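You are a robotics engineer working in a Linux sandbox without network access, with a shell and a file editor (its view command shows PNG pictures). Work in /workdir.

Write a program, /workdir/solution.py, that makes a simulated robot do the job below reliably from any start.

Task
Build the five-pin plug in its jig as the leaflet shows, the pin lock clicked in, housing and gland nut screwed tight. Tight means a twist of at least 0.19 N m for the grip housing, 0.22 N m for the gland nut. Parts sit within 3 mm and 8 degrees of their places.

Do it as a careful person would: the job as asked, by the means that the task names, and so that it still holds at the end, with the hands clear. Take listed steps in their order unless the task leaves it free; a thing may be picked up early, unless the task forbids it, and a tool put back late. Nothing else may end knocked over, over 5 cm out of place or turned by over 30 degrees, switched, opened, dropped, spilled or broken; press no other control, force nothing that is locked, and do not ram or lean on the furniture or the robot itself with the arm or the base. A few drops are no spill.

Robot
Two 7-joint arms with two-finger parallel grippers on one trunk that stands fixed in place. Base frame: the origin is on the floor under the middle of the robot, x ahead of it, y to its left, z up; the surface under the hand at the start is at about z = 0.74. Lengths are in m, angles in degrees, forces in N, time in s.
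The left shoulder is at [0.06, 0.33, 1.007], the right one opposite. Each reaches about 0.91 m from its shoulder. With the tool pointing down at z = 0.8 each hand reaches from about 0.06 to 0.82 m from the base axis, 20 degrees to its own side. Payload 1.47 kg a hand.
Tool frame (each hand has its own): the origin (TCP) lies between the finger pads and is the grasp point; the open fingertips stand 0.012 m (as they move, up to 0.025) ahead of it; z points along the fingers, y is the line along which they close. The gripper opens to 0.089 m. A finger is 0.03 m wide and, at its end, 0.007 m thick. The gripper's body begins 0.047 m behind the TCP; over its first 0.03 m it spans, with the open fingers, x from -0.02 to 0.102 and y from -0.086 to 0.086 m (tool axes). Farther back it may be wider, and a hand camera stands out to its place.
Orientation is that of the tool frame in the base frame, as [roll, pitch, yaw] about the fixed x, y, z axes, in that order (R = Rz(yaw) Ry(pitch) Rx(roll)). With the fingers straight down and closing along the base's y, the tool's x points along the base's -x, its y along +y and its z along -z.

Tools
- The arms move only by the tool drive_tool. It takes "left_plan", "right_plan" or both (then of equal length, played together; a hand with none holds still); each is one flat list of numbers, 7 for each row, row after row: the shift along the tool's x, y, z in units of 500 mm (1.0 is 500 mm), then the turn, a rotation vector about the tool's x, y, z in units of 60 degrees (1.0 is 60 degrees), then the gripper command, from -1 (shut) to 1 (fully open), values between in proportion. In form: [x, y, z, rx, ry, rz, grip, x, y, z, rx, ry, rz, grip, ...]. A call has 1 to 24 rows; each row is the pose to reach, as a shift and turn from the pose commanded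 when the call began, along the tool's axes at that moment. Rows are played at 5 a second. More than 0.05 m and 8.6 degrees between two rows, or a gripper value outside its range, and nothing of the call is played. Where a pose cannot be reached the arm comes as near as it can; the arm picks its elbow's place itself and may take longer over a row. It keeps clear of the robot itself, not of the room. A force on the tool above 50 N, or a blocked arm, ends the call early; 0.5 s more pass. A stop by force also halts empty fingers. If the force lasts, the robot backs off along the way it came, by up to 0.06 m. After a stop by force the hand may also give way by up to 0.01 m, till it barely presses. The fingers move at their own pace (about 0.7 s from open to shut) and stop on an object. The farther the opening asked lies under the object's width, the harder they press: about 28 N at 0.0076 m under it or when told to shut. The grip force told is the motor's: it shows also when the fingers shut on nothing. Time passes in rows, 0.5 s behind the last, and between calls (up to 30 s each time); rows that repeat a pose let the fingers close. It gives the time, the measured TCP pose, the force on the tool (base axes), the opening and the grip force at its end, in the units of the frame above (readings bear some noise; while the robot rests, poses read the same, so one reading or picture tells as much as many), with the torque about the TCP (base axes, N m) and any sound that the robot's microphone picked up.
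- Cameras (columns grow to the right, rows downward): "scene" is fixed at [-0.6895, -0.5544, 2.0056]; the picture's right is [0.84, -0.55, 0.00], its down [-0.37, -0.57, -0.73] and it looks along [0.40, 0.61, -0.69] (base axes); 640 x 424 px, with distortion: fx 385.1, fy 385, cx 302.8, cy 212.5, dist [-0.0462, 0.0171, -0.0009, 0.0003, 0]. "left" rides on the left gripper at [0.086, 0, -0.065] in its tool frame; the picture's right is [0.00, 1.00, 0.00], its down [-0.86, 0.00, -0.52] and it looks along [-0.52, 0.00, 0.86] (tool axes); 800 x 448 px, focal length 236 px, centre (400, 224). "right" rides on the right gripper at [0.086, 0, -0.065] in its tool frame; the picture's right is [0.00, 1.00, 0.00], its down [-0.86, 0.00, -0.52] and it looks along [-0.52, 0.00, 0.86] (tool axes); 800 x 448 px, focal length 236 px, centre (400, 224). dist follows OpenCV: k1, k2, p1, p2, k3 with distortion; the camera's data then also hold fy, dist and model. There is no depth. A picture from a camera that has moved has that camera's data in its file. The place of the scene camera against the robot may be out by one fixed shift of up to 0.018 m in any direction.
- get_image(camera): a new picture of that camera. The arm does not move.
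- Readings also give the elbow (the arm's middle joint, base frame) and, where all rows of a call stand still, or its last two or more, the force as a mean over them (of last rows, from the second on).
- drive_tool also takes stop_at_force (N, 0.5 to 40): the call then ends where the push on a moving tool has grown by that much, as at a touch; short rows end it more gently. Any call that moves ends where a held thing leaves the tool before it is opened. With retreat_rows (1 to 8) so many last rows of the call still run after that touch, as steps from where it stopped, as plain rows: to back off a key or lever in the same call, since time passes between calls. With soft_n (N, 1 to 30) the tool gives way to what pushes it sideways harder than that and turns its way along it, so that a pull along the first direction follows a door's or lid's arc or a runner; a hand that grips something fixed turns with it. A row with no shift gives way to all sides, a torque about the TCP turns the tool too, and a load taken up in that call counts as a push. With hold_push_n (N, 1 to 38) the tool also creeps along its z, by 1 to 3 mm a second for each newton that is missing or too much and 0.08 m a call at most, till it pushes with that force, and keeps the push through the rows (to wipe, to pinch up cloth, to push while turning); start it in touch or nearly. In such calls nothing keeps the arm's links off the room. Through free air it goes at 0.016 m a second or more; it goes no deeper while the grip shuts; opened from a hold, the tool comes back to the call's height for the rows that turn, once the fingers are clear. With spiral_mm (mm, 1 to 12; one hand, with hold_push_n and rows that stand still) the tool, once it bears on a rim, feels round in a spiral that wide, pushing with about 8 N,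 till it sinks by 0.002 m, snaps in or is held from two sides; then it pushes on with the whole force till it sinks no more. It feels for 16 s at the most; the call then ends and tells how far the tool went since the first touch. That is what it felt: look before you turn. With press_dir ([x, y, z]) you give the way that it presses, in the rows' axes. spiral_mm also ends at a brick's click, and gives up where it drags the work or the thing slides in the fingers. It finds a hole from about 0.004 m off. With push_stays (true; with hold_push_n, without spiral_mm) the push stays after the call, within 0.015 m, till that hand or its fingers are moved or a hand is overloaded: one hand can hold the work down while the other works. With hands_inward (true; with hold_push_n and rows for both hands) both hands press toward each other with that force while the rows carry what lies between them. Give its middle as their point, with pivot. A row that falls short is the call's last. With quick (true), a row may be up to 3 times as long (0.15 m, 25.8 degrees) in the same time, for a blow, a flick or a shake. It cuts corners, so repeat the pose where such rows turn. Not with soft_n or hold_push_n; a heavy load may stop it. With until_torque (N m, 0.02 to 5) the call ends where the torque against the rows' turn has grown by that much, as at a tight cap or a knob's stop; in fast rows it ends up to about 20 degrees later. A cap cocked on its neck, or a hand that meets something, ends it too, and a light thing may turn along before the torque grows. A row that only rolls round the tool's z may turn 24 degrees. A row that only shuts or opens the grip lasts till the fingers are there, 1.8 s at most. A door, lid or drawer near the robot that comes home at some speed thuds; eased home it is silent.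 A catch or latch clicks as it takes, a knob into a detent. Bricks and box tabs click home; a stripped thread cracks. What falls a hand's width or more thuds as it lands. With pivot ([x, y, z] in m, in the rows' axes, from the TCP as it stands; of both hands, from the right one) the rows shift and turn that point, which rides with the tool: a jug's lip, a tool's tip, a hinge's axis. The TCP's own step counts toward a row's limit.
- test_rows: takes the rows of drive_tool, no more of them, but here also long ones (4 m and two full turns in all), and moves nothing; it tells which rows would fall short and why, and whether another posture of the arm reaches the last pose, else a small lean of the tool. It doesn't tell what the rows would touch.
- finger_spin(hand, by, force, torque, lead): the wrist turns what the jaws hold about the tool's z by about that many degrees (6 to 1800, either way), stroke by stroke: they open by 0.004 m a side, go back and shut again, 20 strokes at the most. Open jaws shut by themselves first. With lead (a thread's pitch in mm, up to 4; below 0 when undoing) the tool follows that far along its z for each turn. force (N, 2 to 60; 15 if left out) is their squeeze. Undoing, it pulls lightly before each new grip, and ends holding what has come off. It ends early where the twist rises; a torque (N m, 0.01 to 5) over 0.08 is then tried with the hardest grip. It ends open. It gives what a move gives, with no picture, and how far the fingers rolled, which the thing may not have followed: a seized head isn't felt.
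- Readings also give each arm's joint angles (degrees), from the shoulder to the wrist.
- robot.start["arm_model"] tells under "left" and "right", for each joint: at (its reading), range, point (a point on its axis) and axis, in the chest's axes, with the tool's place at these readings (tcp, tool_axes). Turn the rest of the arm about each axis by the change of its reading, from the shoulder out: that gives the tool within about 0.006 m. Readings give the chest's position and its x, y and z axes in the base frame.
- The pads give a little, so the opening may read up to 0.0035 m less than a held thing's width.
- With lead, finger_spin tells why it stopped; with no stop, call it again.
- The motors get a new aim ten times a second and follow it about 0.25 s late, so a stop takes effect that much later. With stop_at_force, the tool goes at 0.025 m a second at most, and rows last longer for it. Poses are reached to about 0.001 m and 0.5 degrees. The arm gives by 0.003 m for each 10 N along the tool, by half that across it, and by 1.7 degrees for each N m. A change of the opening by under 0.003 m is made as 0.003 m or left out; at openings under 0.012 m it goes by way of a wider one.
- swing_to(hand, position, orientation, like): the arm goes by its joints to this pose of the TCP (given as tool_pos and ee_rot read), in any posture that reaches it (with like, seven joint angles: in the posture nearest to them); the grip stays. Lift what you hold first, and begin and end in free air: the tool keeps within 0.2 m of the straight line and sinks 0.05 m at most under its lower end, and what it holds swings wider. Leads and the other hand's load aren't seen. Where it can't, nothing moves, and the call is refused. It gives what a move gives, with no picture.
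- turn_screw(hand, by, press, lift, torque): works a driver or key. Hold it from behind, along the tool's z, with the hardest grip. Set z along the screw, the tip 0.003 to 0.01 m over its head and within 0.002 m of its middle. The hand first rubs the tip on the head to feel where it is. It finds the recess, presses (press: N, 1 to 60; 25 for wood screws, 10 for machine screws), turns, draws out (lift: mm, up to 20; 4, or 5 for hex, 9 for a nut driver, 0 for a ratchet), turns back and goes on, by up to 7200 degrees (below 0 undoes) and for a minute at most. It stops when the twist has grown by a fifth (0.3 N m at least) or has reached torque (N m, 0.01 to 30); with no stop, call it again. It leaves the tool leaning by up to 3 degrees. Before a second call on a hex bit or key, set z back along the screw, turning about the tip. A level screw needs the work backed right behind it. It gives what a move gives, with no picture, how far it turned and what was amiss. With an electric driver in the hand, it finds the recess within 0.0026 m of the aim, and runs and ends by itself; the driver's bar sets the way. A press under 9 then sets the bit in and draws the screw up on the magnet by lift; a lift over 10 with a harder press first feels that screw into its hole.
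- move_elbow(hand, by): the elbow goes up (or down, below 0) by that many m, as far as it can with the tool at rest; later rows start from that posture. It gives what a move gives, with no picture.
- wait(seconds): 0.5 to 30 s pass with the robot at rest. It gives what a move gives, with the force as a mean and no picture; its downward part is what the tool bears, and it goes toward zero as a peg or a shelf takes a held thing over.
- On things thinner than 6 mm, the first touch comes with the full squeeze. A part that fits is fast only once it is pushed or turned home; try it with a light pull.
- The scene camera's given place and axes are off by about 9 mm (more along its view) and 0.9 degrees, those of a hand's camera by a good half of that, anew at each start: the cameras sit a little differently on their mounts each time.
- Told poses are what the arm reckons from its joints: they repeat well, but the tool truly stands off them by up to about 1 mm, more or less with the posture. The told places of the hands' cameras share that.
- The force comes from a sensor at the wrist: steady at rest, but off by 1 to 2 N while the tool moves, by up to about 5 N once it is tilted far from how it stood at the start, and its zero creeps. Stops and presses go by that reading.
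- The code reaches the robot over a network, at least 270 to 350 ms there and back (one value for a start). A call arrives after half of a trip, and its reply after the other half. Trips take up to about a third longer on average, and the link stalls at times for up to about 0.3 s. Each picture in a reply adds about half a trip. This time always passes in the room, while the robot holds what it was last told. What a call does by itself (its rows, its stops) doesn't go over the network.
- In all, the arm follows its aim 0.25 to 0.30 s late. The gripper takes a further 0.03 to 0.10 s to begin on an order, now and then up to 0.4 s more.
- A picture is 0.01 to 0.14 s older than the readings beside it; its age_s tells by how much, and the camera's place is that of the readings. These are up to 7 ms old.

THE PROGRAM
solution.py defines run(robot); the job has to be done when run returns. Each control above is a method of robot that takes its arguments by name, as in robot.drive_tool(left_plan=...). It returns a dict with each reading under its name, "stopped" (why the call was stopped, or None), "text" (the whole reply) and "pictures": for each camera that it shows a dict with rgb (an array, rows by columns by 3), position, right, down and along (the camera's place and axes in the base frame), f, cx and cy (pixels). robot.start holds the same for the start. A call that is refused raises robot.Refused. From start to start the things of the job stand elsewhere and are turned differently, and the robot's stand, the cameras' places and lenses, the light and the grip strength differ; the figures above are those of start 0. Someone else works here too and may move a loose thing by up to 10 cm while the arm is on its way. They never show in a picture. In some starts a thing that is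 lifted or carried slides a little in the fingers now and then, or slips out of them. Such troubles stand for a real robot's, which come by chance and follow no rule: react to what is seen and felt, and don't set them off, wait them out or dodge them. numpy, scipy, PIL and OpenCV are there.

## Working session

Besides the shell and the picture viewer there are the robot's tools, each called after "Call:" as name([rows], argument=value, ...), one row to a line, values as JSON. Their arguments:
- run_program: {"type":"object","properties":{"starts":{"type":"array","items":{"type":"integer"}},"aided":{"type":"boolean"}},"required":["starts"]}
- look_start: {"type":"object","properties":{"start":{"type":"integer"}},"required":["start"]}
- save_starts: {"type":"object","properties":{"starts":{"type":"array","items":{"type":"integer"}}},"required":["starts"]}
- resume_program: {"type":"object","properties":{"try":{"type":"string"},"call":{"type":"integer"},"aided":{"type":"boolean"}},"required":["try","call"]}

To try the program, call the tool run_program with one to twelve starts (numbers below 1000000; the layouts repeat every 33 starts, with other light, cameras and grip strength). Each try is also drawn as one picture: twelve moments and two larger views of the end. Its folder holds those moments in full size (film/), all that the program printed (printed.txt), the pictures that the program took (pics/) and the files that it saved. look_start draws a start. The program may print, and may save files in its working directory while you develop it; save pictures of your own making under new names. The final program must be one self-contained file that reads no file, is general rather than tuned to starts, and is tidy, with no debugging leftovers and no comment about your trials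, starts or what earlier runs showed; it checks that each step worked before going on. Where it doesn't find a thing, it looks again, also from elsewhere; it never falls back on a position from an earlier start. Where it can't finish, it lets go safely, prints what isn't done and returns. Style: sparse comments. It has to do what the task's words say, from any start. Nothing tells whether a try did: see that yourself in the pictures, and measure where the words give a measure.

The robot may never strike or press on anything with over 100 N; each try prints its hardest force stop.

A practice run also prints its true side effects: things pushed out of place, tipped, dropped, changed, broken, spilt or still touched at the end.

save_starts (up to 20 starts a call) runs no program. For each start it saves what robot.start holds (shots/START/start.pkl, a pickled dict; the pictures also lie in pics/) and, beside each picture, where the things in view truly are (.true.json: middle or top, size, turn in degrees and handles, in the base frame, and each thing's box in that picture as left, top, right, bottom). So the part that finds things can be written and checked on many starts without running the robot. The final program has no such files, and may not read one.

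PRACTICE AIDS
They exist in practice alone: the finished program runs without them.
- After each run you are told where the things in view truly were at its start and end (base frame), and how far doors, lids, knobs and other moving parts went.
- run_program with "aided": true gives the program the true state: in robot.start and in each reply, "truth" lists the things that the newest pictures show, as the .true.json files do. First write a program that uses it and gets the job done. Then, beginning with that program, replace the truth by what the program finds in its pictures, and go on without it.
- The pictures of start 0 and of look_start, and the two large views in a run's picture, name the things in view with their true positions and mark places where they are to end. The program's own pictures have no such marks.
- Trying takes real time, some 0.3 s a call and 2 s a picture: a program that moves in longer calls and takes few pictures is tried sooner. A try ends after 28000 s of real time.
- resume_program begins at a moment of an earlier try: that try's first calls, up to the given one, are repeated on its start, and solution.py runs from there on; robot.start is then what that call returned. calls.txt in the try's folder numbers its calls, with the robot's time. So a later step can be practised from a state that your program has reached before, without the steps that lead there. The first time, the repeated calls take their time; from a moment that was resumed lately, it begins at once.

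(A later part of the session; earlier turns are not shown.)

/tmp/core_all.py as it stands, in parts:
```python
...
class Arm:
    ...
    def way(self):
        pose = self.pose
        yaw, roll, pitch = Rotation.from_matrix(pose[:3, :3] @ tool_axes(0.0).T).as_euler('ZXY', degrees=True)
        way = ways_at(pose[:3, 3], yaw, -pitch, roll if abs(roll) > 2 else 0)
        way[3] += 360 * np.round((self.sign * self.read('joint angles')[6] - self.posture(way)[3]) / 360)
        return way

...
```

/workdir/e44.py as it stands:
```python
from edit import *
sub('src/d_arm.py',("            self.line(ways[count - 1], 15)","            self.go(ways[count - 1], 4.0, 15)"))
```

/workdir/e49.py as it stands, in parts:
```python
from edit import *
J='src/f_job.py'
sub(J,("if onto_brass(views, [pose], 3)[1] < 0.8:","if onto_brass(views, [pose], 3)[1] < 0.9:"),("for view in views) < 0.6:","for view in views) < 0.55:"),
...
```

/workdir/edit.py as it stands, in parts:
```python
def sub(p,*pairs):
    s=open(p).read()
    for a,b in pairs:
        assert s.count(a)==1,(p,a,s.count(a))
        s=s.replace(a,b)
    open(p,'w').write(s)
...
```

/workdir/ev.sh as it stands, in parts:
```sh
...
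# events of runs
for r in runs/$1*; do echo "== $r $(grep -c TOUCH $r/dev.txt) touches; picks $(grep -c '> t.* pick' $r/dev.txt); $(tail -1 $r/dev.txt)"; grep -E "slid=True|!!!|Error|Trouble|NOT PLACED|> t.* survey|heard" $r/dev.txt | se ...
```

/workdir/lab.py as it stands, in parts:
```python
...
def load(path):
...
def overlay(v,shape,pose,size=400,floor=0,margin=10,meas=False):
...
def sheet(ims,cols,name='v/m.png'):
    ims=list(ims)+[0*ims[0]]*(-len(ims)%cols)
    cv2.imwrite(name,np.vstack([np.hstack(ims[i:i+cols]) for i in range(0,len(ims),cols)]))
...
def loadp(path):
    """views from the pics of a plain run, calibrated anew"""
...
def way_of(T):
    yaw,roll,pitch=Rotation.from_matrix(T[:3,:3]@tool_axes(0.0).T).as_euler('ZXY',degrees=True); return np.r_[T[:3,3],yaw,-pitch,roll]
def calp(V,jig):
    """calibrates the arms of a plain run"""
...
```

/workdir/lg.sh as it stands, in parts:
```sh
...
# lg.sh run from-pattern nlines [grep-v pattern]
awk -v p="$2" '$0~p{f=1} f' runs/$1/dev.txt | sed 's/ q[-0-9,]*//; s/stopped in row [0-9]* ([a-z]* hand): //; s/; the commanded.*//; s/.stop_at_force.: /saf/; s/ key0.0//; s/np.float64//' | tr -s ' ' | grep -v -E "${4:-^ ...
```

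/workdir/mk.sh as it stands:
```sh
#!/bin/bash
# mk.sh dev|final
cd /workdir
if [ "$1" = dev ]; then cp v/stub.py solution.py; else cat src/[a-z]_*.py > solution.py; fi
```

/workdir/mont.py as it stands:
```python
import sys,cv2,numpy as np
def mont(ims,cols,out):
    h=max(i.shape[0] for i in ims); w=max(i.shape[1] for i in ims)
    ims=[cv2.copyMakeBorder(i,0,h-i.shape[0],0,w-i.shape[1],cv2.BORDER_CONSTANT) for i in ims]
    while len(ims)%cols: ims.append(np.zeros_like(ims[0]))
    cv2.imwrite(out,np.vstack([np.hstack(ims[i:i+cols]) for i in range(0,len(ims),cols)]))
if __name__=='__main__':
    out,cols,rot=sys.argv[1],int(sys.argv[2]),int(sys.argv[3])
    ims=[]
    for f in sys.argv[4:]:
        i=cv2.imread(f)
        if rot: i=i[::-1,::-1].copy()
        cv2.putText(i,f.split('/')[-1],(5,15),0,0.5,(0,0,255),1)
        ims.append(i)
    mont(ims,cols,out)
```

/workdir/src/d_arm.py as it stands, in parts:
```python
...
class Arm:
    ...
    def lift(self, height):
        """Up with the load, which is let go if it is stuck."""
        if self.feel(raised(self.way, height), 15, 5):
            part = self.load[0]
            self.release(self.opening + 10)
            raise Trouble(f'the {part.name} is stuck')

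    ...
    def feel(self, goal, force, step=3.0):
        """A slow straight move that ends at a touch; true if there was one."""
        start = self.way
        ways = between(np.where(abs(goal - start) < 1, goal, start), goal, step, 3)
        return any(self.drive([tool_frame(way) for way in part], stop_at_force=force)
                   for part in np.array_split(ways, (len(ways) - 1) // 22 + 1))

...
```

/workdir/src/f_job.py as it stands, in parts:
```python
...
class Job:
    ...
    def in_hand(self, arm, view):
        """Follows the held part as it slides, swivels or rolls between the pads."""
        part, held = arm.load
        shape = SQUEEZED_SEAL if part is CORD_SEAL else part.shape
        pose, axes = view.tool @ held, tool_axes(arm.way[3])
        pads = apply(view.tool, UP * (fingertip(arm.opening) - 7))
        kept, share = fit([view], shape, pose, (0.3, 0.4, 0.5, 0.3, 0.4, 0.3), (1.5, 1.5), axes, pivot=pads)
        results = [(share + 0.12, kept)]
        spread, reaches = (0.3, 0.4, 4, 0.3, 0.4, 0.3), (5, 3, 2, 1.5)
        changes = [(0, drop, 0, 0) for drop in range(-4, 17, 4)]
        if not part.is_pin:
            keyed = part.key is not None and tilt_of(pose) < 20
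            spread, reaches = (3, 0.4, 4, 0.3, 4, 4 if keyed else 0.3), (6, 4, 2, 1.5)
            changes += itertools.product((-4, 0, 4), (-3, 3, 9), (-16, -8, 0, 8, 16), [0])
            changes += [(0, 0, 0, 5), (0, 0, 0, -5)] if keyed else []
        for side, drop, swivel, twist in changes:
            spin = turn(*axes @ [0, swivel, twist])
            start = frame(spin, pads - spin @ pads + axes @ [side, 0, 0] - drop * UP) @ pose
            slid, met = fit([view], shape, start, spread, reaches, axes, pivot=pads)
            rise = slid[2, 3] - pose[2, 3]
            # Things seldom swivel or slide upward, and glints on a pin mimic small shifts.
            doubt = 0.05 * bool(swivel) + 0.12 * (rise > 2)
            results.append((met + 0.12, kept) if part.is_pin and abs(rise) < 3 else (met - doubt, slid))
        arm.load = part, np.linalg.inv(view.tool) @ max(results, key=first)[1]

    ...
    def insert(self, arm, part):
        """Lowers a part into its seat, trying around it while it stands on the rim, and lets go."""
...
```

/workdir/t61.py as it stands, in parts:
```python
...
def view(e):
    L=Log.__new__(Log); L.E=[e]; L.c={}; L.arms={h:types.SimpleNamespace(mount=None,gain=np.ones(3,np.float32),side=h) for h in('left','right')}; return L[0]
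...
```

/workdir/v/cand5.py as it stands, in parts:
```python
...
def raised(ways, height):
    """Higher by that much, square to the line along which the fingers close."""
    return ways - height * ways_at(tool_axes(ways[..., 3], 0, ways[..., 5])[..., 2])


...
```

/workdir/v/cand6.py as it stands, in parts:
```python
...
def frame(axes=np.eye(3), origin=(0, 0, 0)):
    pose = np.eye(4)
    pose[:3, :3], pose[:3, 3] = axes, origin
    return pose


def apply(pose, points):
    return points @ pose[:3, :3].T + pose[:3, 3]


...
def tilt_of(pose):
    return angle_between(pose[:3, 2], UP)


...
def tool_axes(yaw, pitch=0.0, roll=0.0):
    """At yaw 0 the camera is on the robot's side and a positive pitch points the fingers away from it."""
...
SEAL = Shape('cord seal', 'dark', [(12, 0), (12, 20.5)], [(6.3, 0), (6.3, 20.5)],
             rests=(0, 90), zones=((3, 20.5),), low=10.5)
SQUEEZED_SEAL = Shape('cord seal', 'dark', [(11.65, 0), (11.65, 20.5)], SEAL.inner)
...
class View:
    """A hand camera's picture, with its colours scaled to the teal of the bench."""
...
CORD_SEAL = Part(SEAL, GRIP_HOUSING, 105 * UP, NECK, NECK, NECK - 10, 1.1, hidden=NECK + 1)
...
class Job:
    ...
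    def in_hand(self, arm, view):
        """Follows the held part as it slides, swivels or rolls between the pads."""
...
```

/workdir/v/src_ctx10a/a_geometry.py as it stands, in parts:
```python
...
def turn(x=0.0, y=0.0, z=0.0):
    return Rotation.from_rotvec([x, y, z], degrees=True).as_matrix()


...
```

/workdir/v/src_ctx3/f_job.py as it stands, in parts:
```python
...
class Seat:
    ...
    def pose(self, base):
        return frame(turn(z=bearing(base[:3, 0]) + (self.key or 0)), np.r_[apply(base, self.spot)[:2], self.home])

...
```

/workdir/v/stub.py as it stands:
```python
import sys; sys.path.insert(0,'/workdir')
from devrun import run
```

View /workdir/v/m.png

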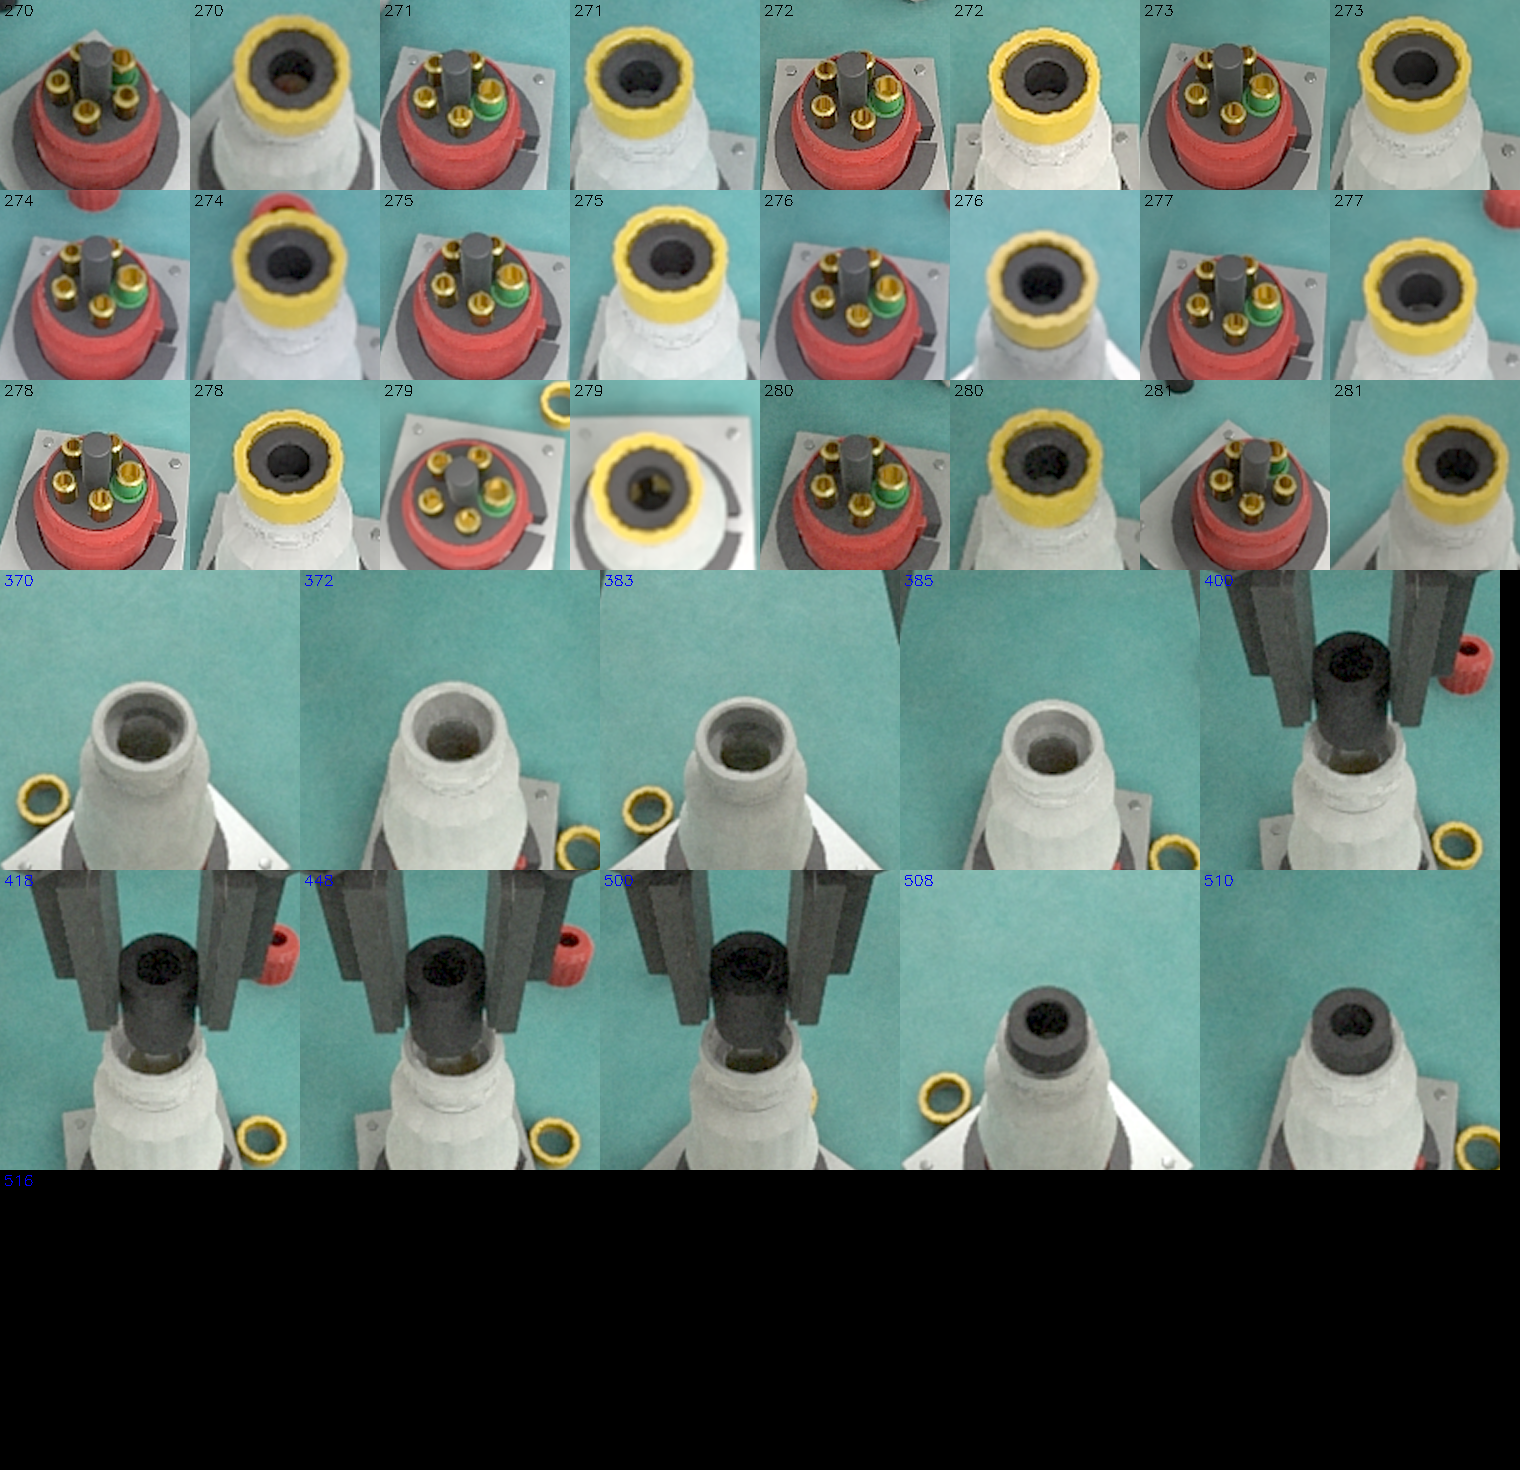

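```bash
cd /workdir && grep -c "slipped" runs/06[0-5]_*/printed.txt runs/05[0-6]_*/printed.txt 2>/dev/null | grep -v ":0" | tr '\n' ' '; ./mk.sh dev
```

```text
runs/061_start236/printed.txt:2 runs/061_start237/printed.txt:2 runs/061_start242/printed.txt:1 runs/062_start246/printed.txt:2 runs/062_start252/printed.txt:2 runs/064_start258/printed.txt:1 runs/064_start261/printed.txt:2 runs/064_start262/printed.txt:2 runs/064_start267/printed.txt:2 runs/065_start276/printed.txt:1 runs/065_start280/printed.txt:1 runs/065_start281/printed.txt:2 runs/050_start200/printed.txt:1 runs/050_start201/printed.txt:1 runs/050_start203/printed.txt:1 runs/050_start209/printed.txt:1 runs/056_start210/printed.txt:1 runs/056_start214/printed.txt:2 runs/056_start216/printed.txt:1 runs/056_start218/printed.txt:2 runs/056_start219/printed.txt:3 
```

Call:
run_program(starts=[262,267,280,281], aided=true)

```text
start 262: the program ran to its end; ended at 988 s after 415 calls; force stops 0; side effects: none; picture: runs/066_start262/film.png
truly, at the start (base frame, m): front shell middle [0.646, -0.113, 0.774], turned -116.0 degrees; brass pin middle [0.7, 0.27, 0.783], turned -90.0 degrees; brass pin middle [0.7, 0.24, 0.783], turned -90.0 degrees; green-banded earth pin middle [0.7, 0.21, 0.785], turned -90.0 degrees; brass pin middle [0.7, 0.18, 0.783], turned -90.0 degrees; brass pin middle [0.7, 0.15, 0.783], turned -90.0 degrees; cord seal middle [0.604, -0.278, 0.75], turned 122.0 degrees; clamp ring middle [0.509, 0.039, 0.747], turned -26.0 degrees; pin lock middle [0.421, 0.142, 0.76], turned 31.0 degrees; grip housing middle [0.677, -0.357, 0.766], turned 160.0 degrees; gland nut middle [0.74, -0.012, 0.756], turned 97.0 degrees; scrap tray middle [0.64, -0.68,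 0.755], turned -90.0 degrees; wheel guard middle [0.63, -0.94, 0.864], turned -90.0 degrees; new wheel middle [0.63, -0.94, 0.801], turned -90.0 degrees
truly, at the end (base frame, m): front shell middle [0.628, -0.001, 0.786], turned -91.0 degrees; brass pin middle [0.625, 0.014, 0.797], turned -75.0 degrees; brass pin middle [0.642, 0.008, 0.797], turned -81.0 degrees; green-banded earth pin middle [0.615, -0.001, 0.794], turned -44.0 degrees; brass pin middle [0.642, -0.01, 0.797], turned -103.0 degrees; brass pin middle [0.625, -0.015, 0.797], turned -54.0 degrees; cord seal middle [0.63, -0.001, 0.908], turned 122.0 degrees; clamp ring middle [0.631, -0.001, 0.914], turned -28.0 degrees; pin lock middle [0.63, -0.001, 0.833], turned -90.0 degrees; grip housing middle [0.63, -0.001, 0.855], turned -79.0 degrees; gland nut middle [0.63, -0.001, 0.909], turned 90.0 degrees; scrap tray middle [0.64, -0.68, 0.755], turned -90.0 degrees

start 267: the program ran to its end; ended at 1078 s after 429 calls; force stops 0; side effects: none; picture: runs/066_start267/film.png
truly, at the start (base frame, m): front shell middle [0.812, 0.22, 0.774], turned 19.0 degrees; brass pin middle [0.7, 0.17, 0.783], turned -90.0 degrees; brass pin middle [0.7, 0.14, 0.783], turned -90.0 degrees; green-banded earth pin middle [0.7, 0.11, 0.785], turned -90.0 degrees; brass pin middle [0.7, 0.08, 0.783], turned -90.0 degrees; brass pin middle [0.7, 0.05, 0.783], turned -90.0 degrees; cord seal middle [0.602, -0.249, 0.75], turned 71.0 degrees; clamp ring middle [0.645, -0.433, 0.747], turned -166.0 degrees; pin lock middle [0.563, -0.339, 0.76], turned -101.0 degrees; grip housing middle [0.749, -0.148, 0.766], turned 69.0 degrees; gland nut middle [0.753, -0.026, 0.756], turned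 -18.0 degrees; two-way adapter middle [0.568, 0.771, 0.749], turned 10.0 degrees; brown mailer right inner wall middle [0.483, 0.906, 0.741], turned to 0.0 degrees (shut 90.0, open 0.0); brown mailer right wall top middle [0.483, 0.94, 0.741], turned to 0.0 degrees (shut 90.0, open 0.0)
truly, at the end (base frame, m): front shell middle [0.628, -0.1, 0.786], turned -88.0 degrees; brass pin middle [0.625, -0.086, 0.797], turned -88.0 degrees; brass pin middle [0.642, -0.091, 0.797], turned -38.0 degrees; green-banded earth pin middle [0.615, -0.1, 0.794], turned -39.0 degrees; brass pin middle [0.643, -0.108, 0.797], turned -117.0 degrees; brass pin middle [0.626, -0.114, 0.797], turned -50.0 degrees; cord seal middle [0.63, -0.1, 0.908], turned 95.0 degrees; pin lock middle [0.63, -0.1, 0.833], turned -88.0 degrees; grip housing middle [0.63, -0.1, 0.855], turned 74.0 degrees; gland nut middle [0.63, -0.1, 0.909], turned -8.0 degrees; two-way adapter middle [0.568, 0.771, 0.749], turned 10.0 degrees
truly, parts that move: brown mailer right inner wall turns from 90 (shut) to 0 (open) degrees: 0 at the start, 0 to 0 on the way, 0 at the end; brown mailer right wall top turns from 90 (shut) to 0 (open) degrees: 0 at the start, 0 to 0 on the way, 0 at the end

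start 280: the program ran to its end; ended at 1003 s after 412 calls; force stops 0; side effects: none; picture: runs/066_start280/film.png
truly, at the start (base frame, m): front shell middle [0.516, 0.105, 0.774], turned 129.0 degrees; brass pin middle [0.7, 0.27, 0.783], turned -90.0 degrees; brass pin middle [0.7, 0.24, 0.783], turned -90.0 degrees; green-banded earth pin middle [0.7, 0.21, 0.785], turned -90.0 degrees; brass pin middle [0.7, 0.18, 0.783], turned -90.0 degrees; brass pin middle [0.7, 0.15, 0.783], turned -90.0 degrees; cord seal middle [0.5, -0.121, 0.75], turned 175.0 degrees; clamp ring middle [0.558, -0.022, 0.747], turned -74.0 degrees; pin lock middle [0.732, -0.041, 0.76], turned 143.0 degrees; grip housing middle [0.598, -0.175, 0.766], turned 120.0 degrees; gland nut middle [0.504, -0.18, 0.756], turned -160.0 degrees
truly, at the end (base frame, m): front shell middle [0.628, 0.0, 0.786], turned -90.0 degrees; cord seal middle [0.631, -0.001, 0.908], turned 176.0 degrees; clamp ring middle [0.631, -0.001, 0.914], turned -57.0 degrees; grip housing middle [0.63, 0.0, 0.855], turned -95.0 degrees; gland nut middle [0.63, 0.0, 0.909], turned -165.0 degrees

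start 281: the program ran to its end; ended at 976 s after 423 calls; force stops 0; side effects: none; picture: runs/066_start281/film.png
truly, at the start (base frame, m): front shell middle [0.535, 0.274, 0.774], turned -95.0 degrees; brass pin middle [0.7, 0.32, 0.783], turned -90.0 degrees; brass pin middle [0.7, 0.29, 0.783], turned -90.0 degrees; green-banded earth pin middle [0.7, 0.26, 0.785], turned -90.0 degrees; brass pin middle [0.7, 0.23, 0.783], turned -90.0 degrees; brass pin middle [0.7, 0.2, 0.783], turned -90.0 degrees; cord seal middle [0.568, -0.073, 0.75], turned 145.0 degrees; clamp ring middle [0.594, -0.305, 0.747], turned 132.0 degrees; pin lock middle [0.465, -0.052, 0.76], turned -152.0 degrees; grip housing middle [0.642, -0.199, 0.766], turned 49.0 degrees; gland nut middle [0.726, 0.028, 0.756], turned 3.0 degrees
truly, at the end (base frame, m): front shell middle [0.628, 0.05, 0.786], turned -90.0 degrees; cord seal middle [0.63, 0.05, 0.908], turned 148.0 degrees; grip housing middle [0.63, 0.05, 0.855], turned -41.0 degrees; gland nut middle [0.63, 0.05, 0.909], turned -51.0 degrees; scrap tray middle [0.64, -0.63, 0.755], turned -90.0 degrees
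```

```bash
cd /workdir && ./mk.sh final && cmp solution.py v/cand6.py && cat > t65.py <<'E'
from lab import *
import lab
V=loadp('runs/065_start280'); calp(V,(630,0,740))
ims=[]
for n in (400,418,500):
    v=V[n]; v.opening=20.5
    w=way_of(v.tool)
    held=frame(tool_axes(0.0).T,(0,0,35.3))
    res=[]; of=lab.fit
    def f(*a,**k):
        r=of(*a,**k); res.append(r); return r
    lab.fit=f
    vv=View(v.arm,dict(json.load(open(glob.glob(f'runs/065_start280/pics/{n}_*.json')[0])),rgb=v.rgb),v.tool,20.5); vv.rgb=v.rgb
    arm=types.SimpleNamespace(load=(CORD_SEAL,held),way=w,opening=20.5)
    Job.in_hand(None,arm,vv); lab.fit=of
    m=lambda p:apply(np.linalg.inv(v.tool)@p,SEAL.middle).round(1)
    print(n,'prior',apply(held,SEAL.middle),'kept',m(res[0][0]),round(res[0][1],2),'chosen',apply(arm.load[1],SEAL.middle).round(1),[(m(p).tolist(),round(tilt_of(p),1),round(float(s),2)) for p,s in sorted(res[1:],key=second)[::-1][:4]])
    ims+=[overlay(vv,SQUEEZED_SEAL,res[0][0],300),overlay(vv,SQUEEZED_SEAL,v.tool@arm.load[1],300)]
sheet(ims,6)
E
python3 t65.py
```

```text
left 11 [629.13  -1.17 739.52] [-2.79 -2.38 -5.48]
right 10 [628.6   -0.56 739.78] [-0.93 -0.53  2.72]
400 prior [ 0.    0.   25.05] kept [ 0.2 -0.3 25.5] 0.59 chosen [ 0.2 -0.3 25.5] [([-2.6, 0.3, 27.7], np.float64(2.3), 0.6), ([-7.1, 0.3, 31.3], np.float64(5.8), 0.57), ([0.0, 0.1, 25.8], np.float64(0.4), 0.54), ([1.9, 0.1, 24.3], np.float64(14.4), 0.53)]
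418 prior [ 0.    0.   25.05] kept [ 0.2  0.1 25.5] 0.5 chosen [ 0.2  0.1 25.5] [([-8.3, 0.1, 32.3], np.float64(4.5), 0.64), ([-0.2, -0.2, 26.0], np.float64(3.0), 0.62), ([-0.3, 0.2, 26.0], np.float64(2.2), 0.62), ([0.1, 0.2, 25.6], np.float64(2.4), 0.62)]
500 prior [ 0.    0.   25.05] kept [ 0.2 -0.1 25.6] 0.53 chosen [ 0.2 -0.1 25.6] [([13.1, 0.7, 18.3], np.float64(16.3), 0.56), ([9.9, -0.1, 23.4], np.float64(6.5), 0.56), ([10.0, -0.1, 23.1], np.float64(6.3), 0.56), ([-0.1, 0.5, 25.8], np.float64(0.0), 0.55)]
```

```bash
cd /workdir && python3 - <<'E'
from edit import sub
sub('src/f_job.py',
("""            rise = slid[2, 3] - pose[2, 3]
            # Things seldom swivel or slide upward, and glints on a pin mimic small shifts.
            doubt = 0.05 * bool(swivel) + 0.12 * (rise > 2)
""","""            aside, _, rise = (slid - pose)[:3, 3] @ turn(z=arm.way[3])
            # Things seldom swivel or slide upward; glints on a pin and shadows on the seal mimic small shifts.
            doubt = 0.05 * bool(swivel) + 0.12 * (rise > 2) + 0.1 * (part is CORD_SEAL and abs(aside) > 1.5)
"""))
E
grep -n "def tool_axes" -A6 src/a_geometry.py; cat > t66.py <<'E'
from t62 import *
S=[r for r in R if np.linalg.norm(apply(r[3],SEAL.middle)-apply(r[4],SEAL.middle))<2.5]
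def one2(a):
    (run,k,e,kept,tp,l),d=a
    v=view(e); prior=frame(origin=tool_axes(way_of(v.tool)[3])@np.array(d,float)*[1,1,-1])@kept
    arm=types.SimpleNamespace(load=(CORD_SEAL,np.linalg.inv(v.tool)@prior),way=way_of(v.tool),opening=e['state'][e['side']+'_width']*1e3)
    Job.in_hand(None,arm,v); p=v.tool@arm.load[1]
    return tool_axes(arm.way[3]).T@(apply(p,SEAL.middle)-apply(tp,SEAL.middle))
for d in ((0,0,0),(0.7,0,0),(-0.7,0,0),(0,0,4),(0,0,8),(3,0,0)):
    E=np.array(Pool(2).map(one2,[(r,d) for r in S]))
    print(d,'x rms',np.sqrt((E[:,0]**2).mean()).round(2),'n>1.8',(abs(E[:,0])>1.8).sum(),'z n>2.5',(abs(E[:,2])>2.5).sum())
E
python3 t66.py; cat > solution.py <<'E'
import sys
sys.path.insert(0,'/workdir')
from exp3 import run
E
```

```text
78:def tool_axes(yaw, pitch=0.0, roll=0.0):
79-    """At yaw 0 the camera is on the robot's side and a positive pitch points the fingers away from it."""
80-    yaw, pitch, roll = np.broadcast_arrays(yaw, pitch, roll)
81-    ahead, a, b = heading(yaw), np.radians(pitch)[..., None], np.radians(roll)[..., None]
82-    up = np.cos(b) * UP - np.sin(b) * heading(yaw + 90)
83-    x, z = -np.cos(a) * ahead - np.sin(a) * up, np.sin(a) * ahead - np.cos(a) * up
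84-    return np.stack([x, np.cross(z, x), z], -1)
(0, 0, 0) x rms 0.52 n>1.8 0 z n>2.5 0
(0.7, 0, 0) x rms 0.77 n>1.8 0 z n>2.5 1
(-0.7, 0, 0) x rms 0.73 n>1.8 0 z n>2.5 0
(0, 0, 4) x rms 0.88 n>1.8 4 z n>2.5 3
(0, 0, 8) x rms 0.92 n>1.8 5 z n>2.5 5
(3, 0, 0) x rms 1.24 n>1.8 10 z n>2.5 9
```

Call:
run_program(starts=[5,11,17,22,28,31], aided=true)

```text
start 5: the program ran to its end; ended at 1400 s after 586 calls; force stops 0; side effects: none; picture: runs/067_start5/film.png
truly, at the start (base frame, m): front shell middle [0.575, 0.182, 0.774], turned -47.0 degrees; brass pin middle [0.7, 0.27, 0.783], turned -90.0 degrees; brass pin middle [0.7, 0.24, 0.783], turned -90.0 degrees; green-banded earth pin middle [0.7, 0.21, 0.785], turned -90.0 degrees; brass pin middle [0.7, 0.18, 0.783], turned -90.0 degrees; brass pin middle [0.7, 0.15, 0.783], turned -90.0 degrees; cord seal middle [0.696, 0.071, 0.75], turned 35.0 degrees; clamp ring middle [0.629, -0.324, 0.747], turned -172.0 degrees; pin lock middle [0.703, -0.109, 0.76], turned 84.0 degrees; grip housing middle [0.585, -0.141, 0.766], turned 178.0 degrees; gland nut middle [0.672, -0.218, 0.756], turned 28.0 degrees; two-way adapter middle [0.568, 0.871, 0.749], turned 10.0 degrees
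truly, at the end (base frame, m): front shell middle [0.628, 0.0, 0.786], turned -89.0 degrees; cord seal middle [0.63, 0.0, 0.908], turned 64.0 degrees; grip housing middle [0.63, 0.0, 0.855], turned 115.0 degrees; gland nut middle [0.63, 0.0, 0.909], turned 27.0 degrees; scrap tray middle [0.64, -0.68, 0.755], turned -90.0 degrees

start 11: the program ran to its end; ended at 1316 s after 537 calls; force stops 0; side effects: none; picture: runs/067_start11/film.png
truly, at the start (base frame, m): front shell middle [0.749, 0.092, 0.774], turned -2.0 degrees; brass pin middle [0.7, 0.27, 0.783], turned -90.0 degrees; brass pin middle [0.7, 0.24, 0.783], turned -90.0 degrees; green-banded earth pin middle [0.7, 0.21, 0.785], turned -90.0 degrees; brass pin middle [0.7, 0.18, 0.783], turned -90.0 degrees; brass pin middle [0.7, 0.15, 0.783], turned -90.0 degrees; cord seal middle [0.748, -0.23, 0.75], turned 52.0 degrees; clamp ring middle [0.521, -0.118, 0.747], turned -132.0 degrees; pin lock middle [0.418, -0.138, 0.76], turned -118.0 degrees; grip housing middle [0.636, -0.214, 0.766], turned -146.0 degrees; gland nut middle [0.763, -0.145, 0.756], turned 133.0 degrees; two-way adapter middle [0.568, 0.871, 0.749], turned 10.0 degrees
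truly, at the end (base frame, m): front shell middle [0.628, 0.0, 0.786], turned -89.0 degrees; cord seal middle [0.63, 0.0, 0.908], turned 46.0 degrees; clamp ring middle [0.63, 0.0, 0.914], turned -107.0 degrees; grip housing middle [0.63, 0.0, 0.855], turned 107.0 degrees; gland nut middle [0.63, 0.0, 0.909], turned 116.0 degrees; scrap tray middle [0.64, -0.68, 0.755], turned -90.0 degrees

start 17: the program ran to its end; ended at 1278 s after 566 calls; force stops 0; side effects: none; picture: runs/067_start17/film.png
truly, at the start (base frame, m): front shell middle [0.535, 0.274, 0.774], turned -95.0 degrees; brass pin middle [0.7, 0.32, 0.783], turned -90.0 degrees; brass pin middle [0.7, 0.29, 0.783], turned -90.0 degrees; green-banded earth pin middle [0.7, 0.26, 0.785], turned -90.0 degrees; brass pin middle [0.7, 0.23, 0.783], turned -90.0 degrees; brass pin middle [0.7, 0.2, 0.783], turned -90.0 degrees; cord seal middle [0.568, -0.073, 0.75], turned 145.0 degrees; clamp ring middle [0.594, -0.305, 0.747], turned 132.0 degrees; pin lock middle [0.465, -0.052, 0.76], turned -152.0 degrees; grip housing middle [0.642, -0.199, 0.766], turned 49.0 degrees; gland nut middle [0.726, 0.028, 0.756], turned 3.0 degrees
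truly, at the end (base frame, m): front shell middle [0.628, 0.05, 0.786], turned -90.0 degrees; cord seal middle [0.63, 0.05, 0.908], turned 153.0 degrees; grip housing middle [0.63, 0.05, 0.855], turned -46.0 degrees; gland nut middle [0.63, 0.05, 0.909], turned 2.0 degrees; scrap tray middle [0.64, -0.63, 0.755], turned -90.0 degrees

start 22: the program ran to its end; ended at 2157 s after 962 calls; force stops 0; side effects: none; picture: runs/067_start22/film.png
truly, at the start (base frame, m): front shell middle [0.511, 0.121, 0.774], turned -116.0 degrees; brass pin middle [0.7, 0.27, 0.783], turned -90.0 degrees; brass pin middle [0.7, 0.24, 0.783], turned -90.0 degrees; green-banded earth pin middle [0.7, 0.21, 0.785], turned -90.0 degrees; brass pin middle [0.7, 0.18, 0.783], turned -90.0 degrees; brass pin middle [0.7, 0.15, 0.783], turned -90.0 degrees; cord seal middle [0.508, -0.077, 0.75], turned 30.0 degrees; clamp ring middle [0.658, -0.177, 0.747], turned 25.0 degrees; pin lock middle [0.559, -0.312, 0.76], turned 165.0 degrees; grip housing middle [0.827, -0.325, 0.766], turned 139.0 degrees; gland nut middle [0.489, -0.184, 0.756], turned -126.0 degrees; two-way adapter middle [0.568, 0.871, 0.749], turned 10.0 degrees; brown mailer right inner wall middle [0.483, 1.006, 0.741], turned to 0.0 degrees (shut 90.0, open 0.0); brown mailer right wall top middle [0.483, 1.04, 0.741], turned to 0.0 degrees (shut 90.0, open 0.0)
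truly, at the end (base frame, m): front shell middle [0.628, 0.0, 0.786], turned -90.0 degrees; cord seal middle [0.63, 0.001, 0.908], turned 31.0 degrees; grip housing middle [0.63, 0.0, 0.855], turned -80.0 degrees; gland nut middle [0.489, -0.184, 0.756], turned -126.0 degrees; scrap tray middle [0.64, -0.68, 0.755], turned -90.0 degrees
truly, parts that move: brown mailer right inner wall turns from 90 (shut) to 0 (open) degrees: 0 at the start, 0 to 0 on the way, 0 at the end; brown mailer right wall top turns from 90 (shut) to 0 (open) degrees: 0 at the start, 0 to 0 on the way, 0 at the end

start 28: the program ran to its end; ended at 1793 s after 779 calls; force stops 0; side effects: none; picture: runs/067_start28/film.png
truly, at the start (base frame, m): front shell middle [0.854, 0.293, 0.774], turned 58.0 degrees; brass pin middle [0.75, 0.27, 0.783], turned -90.0 degrees; brass pin middle [0.75, 0.24, 0.783], turned -90.0 degrees; green-banded earth pin middle [0.75, 0.21, 0.785], turned -90.0 degrees; brass pin middle [0.75, 0.18, 0.783], turned -90.0 degrees; brass pin middle [0.75, 0.15, 0.783], turned -90.0 degrees; cord seal middle [0.58, 0.012, 0.75], turned 17.0 degrees; clamp ring middle [0.763, -0.1, 0.747], turned -63.0 degrees; pin lock middle [0.703, -0.215, 0.76], turned -172.0 degrees; grip housing middle [0.479, -0.288, 0.766], turned 47.0 degrees; gland nut middle [0.572, 0.075, 0.756], turned -131.0 degrees
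truly, at the end (base frame, m): front shell middle [0.678, 0.0, 0.786], turned -90.0 degrees; cord seal middle [0.681, 0.0, 0.908], turned 43.0 degrees; clamp ring middle [0.681, 0.0, 0.914], turned -46.0 degrees; grip housing middle [0.68, 0.0, 0.855], turned -77.0 degrees; gland nut middle [0.68, 0.0, 0.909], turned -150.0 degrees

start 31: the program ran to its end; ended at 1262 s after 528 calls; force stops 0; side effects: none; picture: runs/067_start31/film.png
truly, at the start (base frame, m): front shell middle [0.646, -0.113, 0.774], turned -116.0 degrees; brass pin middle [0.7, 0.27, 0.783], turned -90.0 degrees; brass pin middle [0.7, 0.24, 0.783], turned -90.0 degrees; green-banded earth pin middle [0.7, 0.21, 0.785], turned -90.0 degrees; brass pin middle [0.7, 0.18, 0.783], turned -90.0 degrees; brass pin middle [0.7, 0.15, 0.783], turned -90.0 degrees; cord seal middle [0.604, -0.278, 0.75], turned 122.0 degrees; clamp ring middle [0.509, 0.039, 0.747], turned -26.0 degrees; pin lock middle [0.421, 0.142, 0.76], turned 31.0 degrees; grip housing middle [0.677, -0.357, 0.766], turned 160.0 degrees; gland nut middle [0.74, -0.012, 0.756], turned 97.0 degrees; two-way adapter middle [0.568, 0.871, 0.749], turned 10.0 degrees
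truly, at the end (base frame, m): front shell middle [0.628, 0.0, 0.786], turned -91.0 degrees; cord seal middle [0.63, 0.0, 0.908], turned 135.0 degrees; clamp ring middle [0.629, -0.001, 0.914], turned -15.0 degrees; grip housing middle [0.63, 0.0, 0.855], turned -74.0 degrees; gland nut middle [0.63, 0.0, 0.909], turned 77.0 degrees; scrap tray middle [0.64, -0.68, 0.755], turned -90.0 degrees
```

```bash
cd /workdir && ./mk.sh final; for d in runs/067_*; do echo "== $d injected $(grep -c 'INJECT' $d/dev.txt)"; grep '!!!' $d/dev.txt | grep -v -E 'INJECT|slipped|LANDED' | tr -s ' ' | cut -c1-130 | uniq -c; done; grep -E '!!! (INJECT|LANDED) clamp' runs/067_start22/dev.txt
```

```text
== runs/067_start11 injected 7
== runs/067_start17 injected 9
== runs/067_start22 injected 9
      1 !!! While putting in the pin lock: the hand met something above the pin lock
      7 !!! While putting in the clamp ring: the clamp ring was not found
      1 !!! GAVE UP putting in the clamp ring
      1 !!! Not done: putting in the clamp ring, putting in the gland nut, tightening the gland nut
== runs/067_start28 injected 8
      1 !!! While putting in the earth pin: the earth pin does not go in
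== runs/067_start31 injected 10
      1 !!! While putting in the front shell: the front shell is stuck
== runs/067_start5 injected 11
!!! INJECT clamp ring [-22. -11. 227.]
!!! LANDED clamp ring [-691. -171. -687.] tilt 0 yaw 81.0 #153
```

```bash
cd /workdir && n=$(grep -n "is stuck" runs/067_start31/dev.txt | cut -d: -f1); sed -n "$((n-60)),$((n+30))p" runs/067_start31/dev.txt | grep -v -E 'colour|    fit' | sed 's/ q[-0-9,]*//; s/stopped in row [0-9]* ([a-z]* hand): //; s/; the commanded.*//' | tr -s ' ' | cut -c1-170 | tail -42; grep -E "!!!" runs/067_start31/dev.txt | head -5
```

```text
 . t158.4 r drive n2 [631.8 -7.9 890.3 -80. -0. 0. ] F[0.3, 0.5, 0.0] Mz0.01 w70.5 g0.0 
 . t161.3 r drive n10 [ 623.6 -4.4 889.6 -150. 0.1 0. ] F[0.1, 0.1, -0.4] Mz0.01 w70.5 g0.1 
 > ONPLUG front shell True NOT PLACED
 grasp front shell: ('left', array([ 625.5, -0.7, 815.8, -220. , -5. , 0. ]), np.float64(2.6), array([630., 0., 752.]), 0.0) 1.2s
 > t161.3 pick front shell [631. -1. 762.] tilt 7
 . t171.4 r drive n19 [ 361.6 -579.5 1049.7 -219.8 0.1 0. ] F[0.3, 0.4, -0.1] Mz0.01 w70.5 g0.0 
 . t172.9 l drive n2 [ 359.9 578.8 1050. -140. -0. 0. ] F[-0.2, -0.8, 0.6] Mz0.02 w76.8 g0.0 
 . t178.5 l drive n19 [ 619.9 -3.7 901.4 -149.8 -0. 0. ] F[-0.3, -0.9, 0.5] Mz0.02 w76.8 g0.1 
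 grasp front shell: ('left', array([ 625.6, 0.4, 816.3, -210. , -5. , 0. ]), np.float64(2.4), array([630., 0., 752.]), 0.0) 0.5s
 . t181.7 l drive n2 [ 619.7 -3.9 900.6 -149.8 -0. 0. ] F[-0.3, -0.9, 0.5] Mz0.01 w76.8 g0.1 
 . t184.5 l drive n9 [ 625.4 1.3 860.1 -209.9 -4.9 0. ] F[-0.7, -0.3, 0.7] Mz0.02 w76.8 g0.1 
 . t186.2 l drive n1 [ 624.3 -0.4 858.4 -209.9 -4.8 0. ] F[-0.7, -0.3, 0.7] Mz0.01 w76.8 g0.0 
 . t187.3 l drive n1 [ 624.8 -0.4 860.2 -209.9 -4.8 0. ] F[-0.4, -0.5, 0.8] Mz0.01 w76.8 g0.0 
 . t190.0 l drive n9 {'stop_at_force': 6} [ 625.2 0.3 814.8 -210. -4.8 0. ] F[-0.4, -0.5, 0.8] Mz0.01 w76.8 g0.0 
 . t191.7 l drive n2 [ 625. 0.3 816. -209.9 -4.8 0. ] F[-1.0, -0.4, 2.4] Mz0.02 w63.3 g25.2 
 . t193.5 l drive n7 {'stop_at_force': 15} [ 625.1 2.3 819.1 -210.3 -4.2 0. ] F[0.2, 0.5, 0.6] Mz-0.12 w62.4 g24.0 TOUCH
 . t195.0 l drive n2 [ 624.9 0.3 818.9 -209.8 -4.7 0. ] F[-0.5, -0.8, 0.5] Mz0.01 w72.3 g0.1 
!!! While putting in the front shell: the front shell is stuck
 > t195.0 recover 
 . t196.8 l drive n5 [ 625.1 0.8 880.1 -209.8 -4.5 0. ] F[-0.1, -1.0, 0.3] Mz0.02 w72.3 g0.0 
 > t196.8 put_in =========== front shell
 > t196.8 on_plug front shell
 . t201.7 l drive n19 [ 360.5 580.3 1052.5 -140.1 -0. 0. ] F[-0.4, -0.6, 0.1] Mz0.01 w72.3 g0.0 
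 . t203.8 r drive n2 [ 360.2 -580.3 1050.9 -219.8 0.1 0. ] F[0.4, 0.3, -0.1] Mz0.01 w70.5 g0.0 
 . t208.5 r drive n19 [ 622.7 6. 893.2 -219.8 0.1 0. ] F[0.6, 0.4, 0.1] Mz0.02 w70.5 g0.2 
 . t213.8 r drive n19 [631.8 -7.9 891.1 -79.6 -0.2 0. ] F[0.5, 0.5, -0.2] Mz0.01 w70.5 g0.1 
!!! INJECT front shell [-1. -0. 91.]
!!! While putting in the front shell: the front shell slipped out of the fingers
!!! LANDED front shell [-5. -1. 55.] tilt 7 yaw -89.0 #25
!!! While putting in the front shell: the front shell is stuck
!!! INJECT earth pin [-16.   1. 186.]
```

```bash
cd /workdir && n=$(grep -n "is stuck" runs/067_start31/dev.txt | cut -d: -f1); sed -n "$((n+8)),$((n+90))p" runs/067_start31/dev.txt | grep -v -E 'colour|    fit' | sed 's/ q[-0-9,]*//; s/stopped in row [0-9]* ([a-z]* hand): //; s/; the commanded.*//' | tr -s ' ' | cut -c1-150 | head -30
```

```text
 . t213.8 r drive n19 [631.8 -7.9 891.1 -79.6 -0.2 0. ] F[0.5, 0.5, -0.2] Mz0.01 w70.5 g0.1 
 . t215.8 r drive n2 [631.8 -8.3 890.2 -79.8 -0.2 0. ] F[0.4, 0.5, -0.1] Mz0.0 w70.5 g0.0 
 . t218.8 r drive n10 [ 623.2 -5. 889.9 -150.1 -0.1 0. ] F[0.4, 0.3, -0.2] Mz0.01 w70.5 g0.0 
 > ONPLUG front shell True NOT PLACED
 grasp front shell: ('right', array([ 626.3, -1.2, 813.4, -150. , -5. , 0. ]), np.float64(3.4), array([630., 0., 752.]), 0.0) 2.7s
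 > t218.8 pick front shell [631. -1. 761.] tilt 5
 . t225.0 r drive n2 [ 623.1 -4.9 889.7 -149.9 -0.2 0. ] F[0.4, 0.5, -0.3] Mz0.01 w77.7 g0.0 
 . t227.9 r drive n10 [627.8 -8.9 901.7 -79.7 -0.2 0. ] F[0.4, 0.3, -0.4] Mz0.01 w77.7 g0.0 
 grasp front shell: ('right', array([ 626. , -0.6, 815.1, -150. , -5. , 0. ]), np.float64(2.7), array([631., -1., 752.]), 0.0) 0.5s
 . t230.4 r drive n2 [627.8 -8.8 901.6 -79.8 -0.2 0. ] F[0.3, 0.4, -0.2] Mz0.0 w77.7 g0.1 
 . t233.4 r drive n10 [ 625.7 -0.6 859.7 -150. -5. 0. ] F[0.3, 0.7, -0.1] Mz0.01 w77.7 g0.0 
 . t235.0 r drive n1 [ 625.6 -0.5 858.6 -149.9 -4.9 0. ] F[0.3, 0.5, -0.1] Mz0.01 w77.7 g0.1 
 . t237.7 r drive n9 {'stop_at_force': 6} [ 625.8 -0.6 813.8 -149.9 -4.9 0. ] F[0.3, 0.5, 0.0] Mz0.0 w77.7 g0.0 
 . t239.3 r drive n2 [ 626.4 -1.5 813.9 -149.9 -4.9 0. ] F[1.5, -0.5, 0.6] Mz0.01 w63.3 g23.9 
 . t241.6 r drive n7 {'stop_at_force': 15} [ 625.9 -0.3 844.3 -149.9 -5. 0. ] F[0.3, 0.5, -0.9] Mz0.01 w62.7 g23.5 
 > t241.6 insert front shell
 . t242.7 r drive n1 [ 628.9 2.1 838.7 -150.6 -0.2 0. ] F[0.3, 0.3, -0.6] Mz0.01 w62.7 g23.4 
 > INHAND front shell slid=True before err[ 0.1 -1.3 3.5] key1.0 truetilt 4 after err[ 0.4 -1. 1.7] key0.7 truetilt 4 d[ 0.4 -0.2 1.7] r2.8 shares 0.3
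 . t244.9 r drive n1 [ 629.4 1.1 833. -150.6 2.3 0. ] F[0.5, 0.4, -0.8] Mz0.0 w62.7 g23.4 
 . t245.9 r drive n1 [ 629.2 1. 830.3 -150.6 2.3 0. ] F[0.4, 0.4, -0.8] Mz0.01 w62.7 g23.2 
 . t247.0 r drive n1 [ 629.2 1.1 830.6 -150.6 2.3 0. ] F[0.5, 0.3, -0.8] Mz0.0 w62.7 g23.3 
 . t248.2 r drive n1 [ 629.2 1.1 830.5 -150.6 2.3 0. ] F[0.4, 0.4, -0.9] Mz0.01 w62.7 g23.6 
 . t249.2 r drive n1 [ 630.5 1.2 831.4 -150.6 2.3 0. ] F[0.3, 0.4, -0.8] Mz0.02 w62.7 g23.2 
```

```bash
cd /workdir && python3 - <<'E'
from edit import sub
sub('src/d_arm.py',("if self.feel(raised(self.way, height), 15, 5):","if self.feel(raised(self.way, height), 25, 5):"))
E
./mk.sh final && cp solution.py v/cand7.py && awk 'length>120' solution.py; diff v/cand5.py solution.py | grep '^>' | cut -c1-130; grep -n -E "open\(|pickle|truth|/workdir" solution.py
```

```text
> SQUEEZED_SEAL = Shape('cord seal', 'dark', [(11.65, 0), (11.65, 20.5)], SEAL.inner)
>     def lift(self, height):
>         """Up with the load, which is let go if it is stuck."""
>         if self.feel(raised(self.way, height), 25, 5):
>             part = self.load[0]
>             self.release(self.opening + 10)
>             raise Trouble(f'the {part.name} is stuck')
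> 
>             alive = np.flatnonzero(np.isfinite(costs))
>             costs[alive[bench.clearance(ways[alive], hand_points(width), part)[0] < 0.5]] = np.inf
>         self.seal_in_doubt = False
>         arm.lift(HOVER if racked else 30)
>         shape = SQUEEZED_SEAL if part is CORD_SEAL else part.shape
>         kept, share = fit([view], shape, pose, (0.3, 0.4, 0.5, 0.3, 0.4, 0.3), (1.5, 1.5), axes, pivot=pads)
>             slid, met = fit([view], shape, start, spread, reaches, axes, pivot=pads)
>             aside, _, rise = (slid - pose)[:3, 3] @ turn(z=arm.way[3])
>             # Things seldom swivel or slide upward; glints on a pin and shadows on the seal mimic small shifts.
>             doubt = 0.05 * bool(swivel) + 0.12 * (rise > 2) + 0.1 * (part is CORD_SEAL and abs(aside) > 1.5)
>         self.seal_in_doubt |= part is CLAMP_RING
>         low, high, force = (1, over, 10) if part is CLAMP_RING else (done, over - 6, 7)
>         if low < arm.way[2] - way[2] < high:
>             arm.feel(raised(way, depth), force, 2.5)
>                 if part is CLAMP_RING and self.seal_in_doubt and self.bench.things[part][2, 3] < JIG_TOP + 20:
>                     self.check_seal()
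>                 elif self.is_wedged(part):
>                     self.press_home(part)
>     def is_wedged(self, part):
>         """Whether the seal sticks part way in the neck, or the ring on the seal."""
>         if part not in (CORD_SEAL, CLAMP_RING):
>             return False
>         pose = self.bench.things[part]
>         aside = np.hypot(*(apply(pose, part.shape.middle) - self.base_of(self.main, part)[:3, 3])[:2])
>         foot = apply(pose, part.shape.skin)[:, 2].min()
>         return abs(pose[2, 2]) > 0.8 and part.home - 5 < foot < part.entry - 2 and (part is CORD_SEAL or aside < 5)
> 
>     def press_home(self, part):
>         """Presses on it with the fingertips, as pulling at it would lift what it sticks to."""
>         arm, way = self.over_plug(GRIP_HOUSING, part.home + part.shape.height + fingertip(0) - 3, 13, 31)
>         del self.bench.things[part]
>         arm.feel(way, 14)
>     def check_seal(self):
>         """A ring that has come off again may have drawn the seal out."""
>         self.placed.pop(CORD_SEAL, None)
>         self.bench.things.pop(CORD_SEAL, None)
>         self.put_in(CORD_SEAL)
>         self.seal_in_doubt = False
> 
>                     if arm.load:
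>                         arm.lift(20)
```

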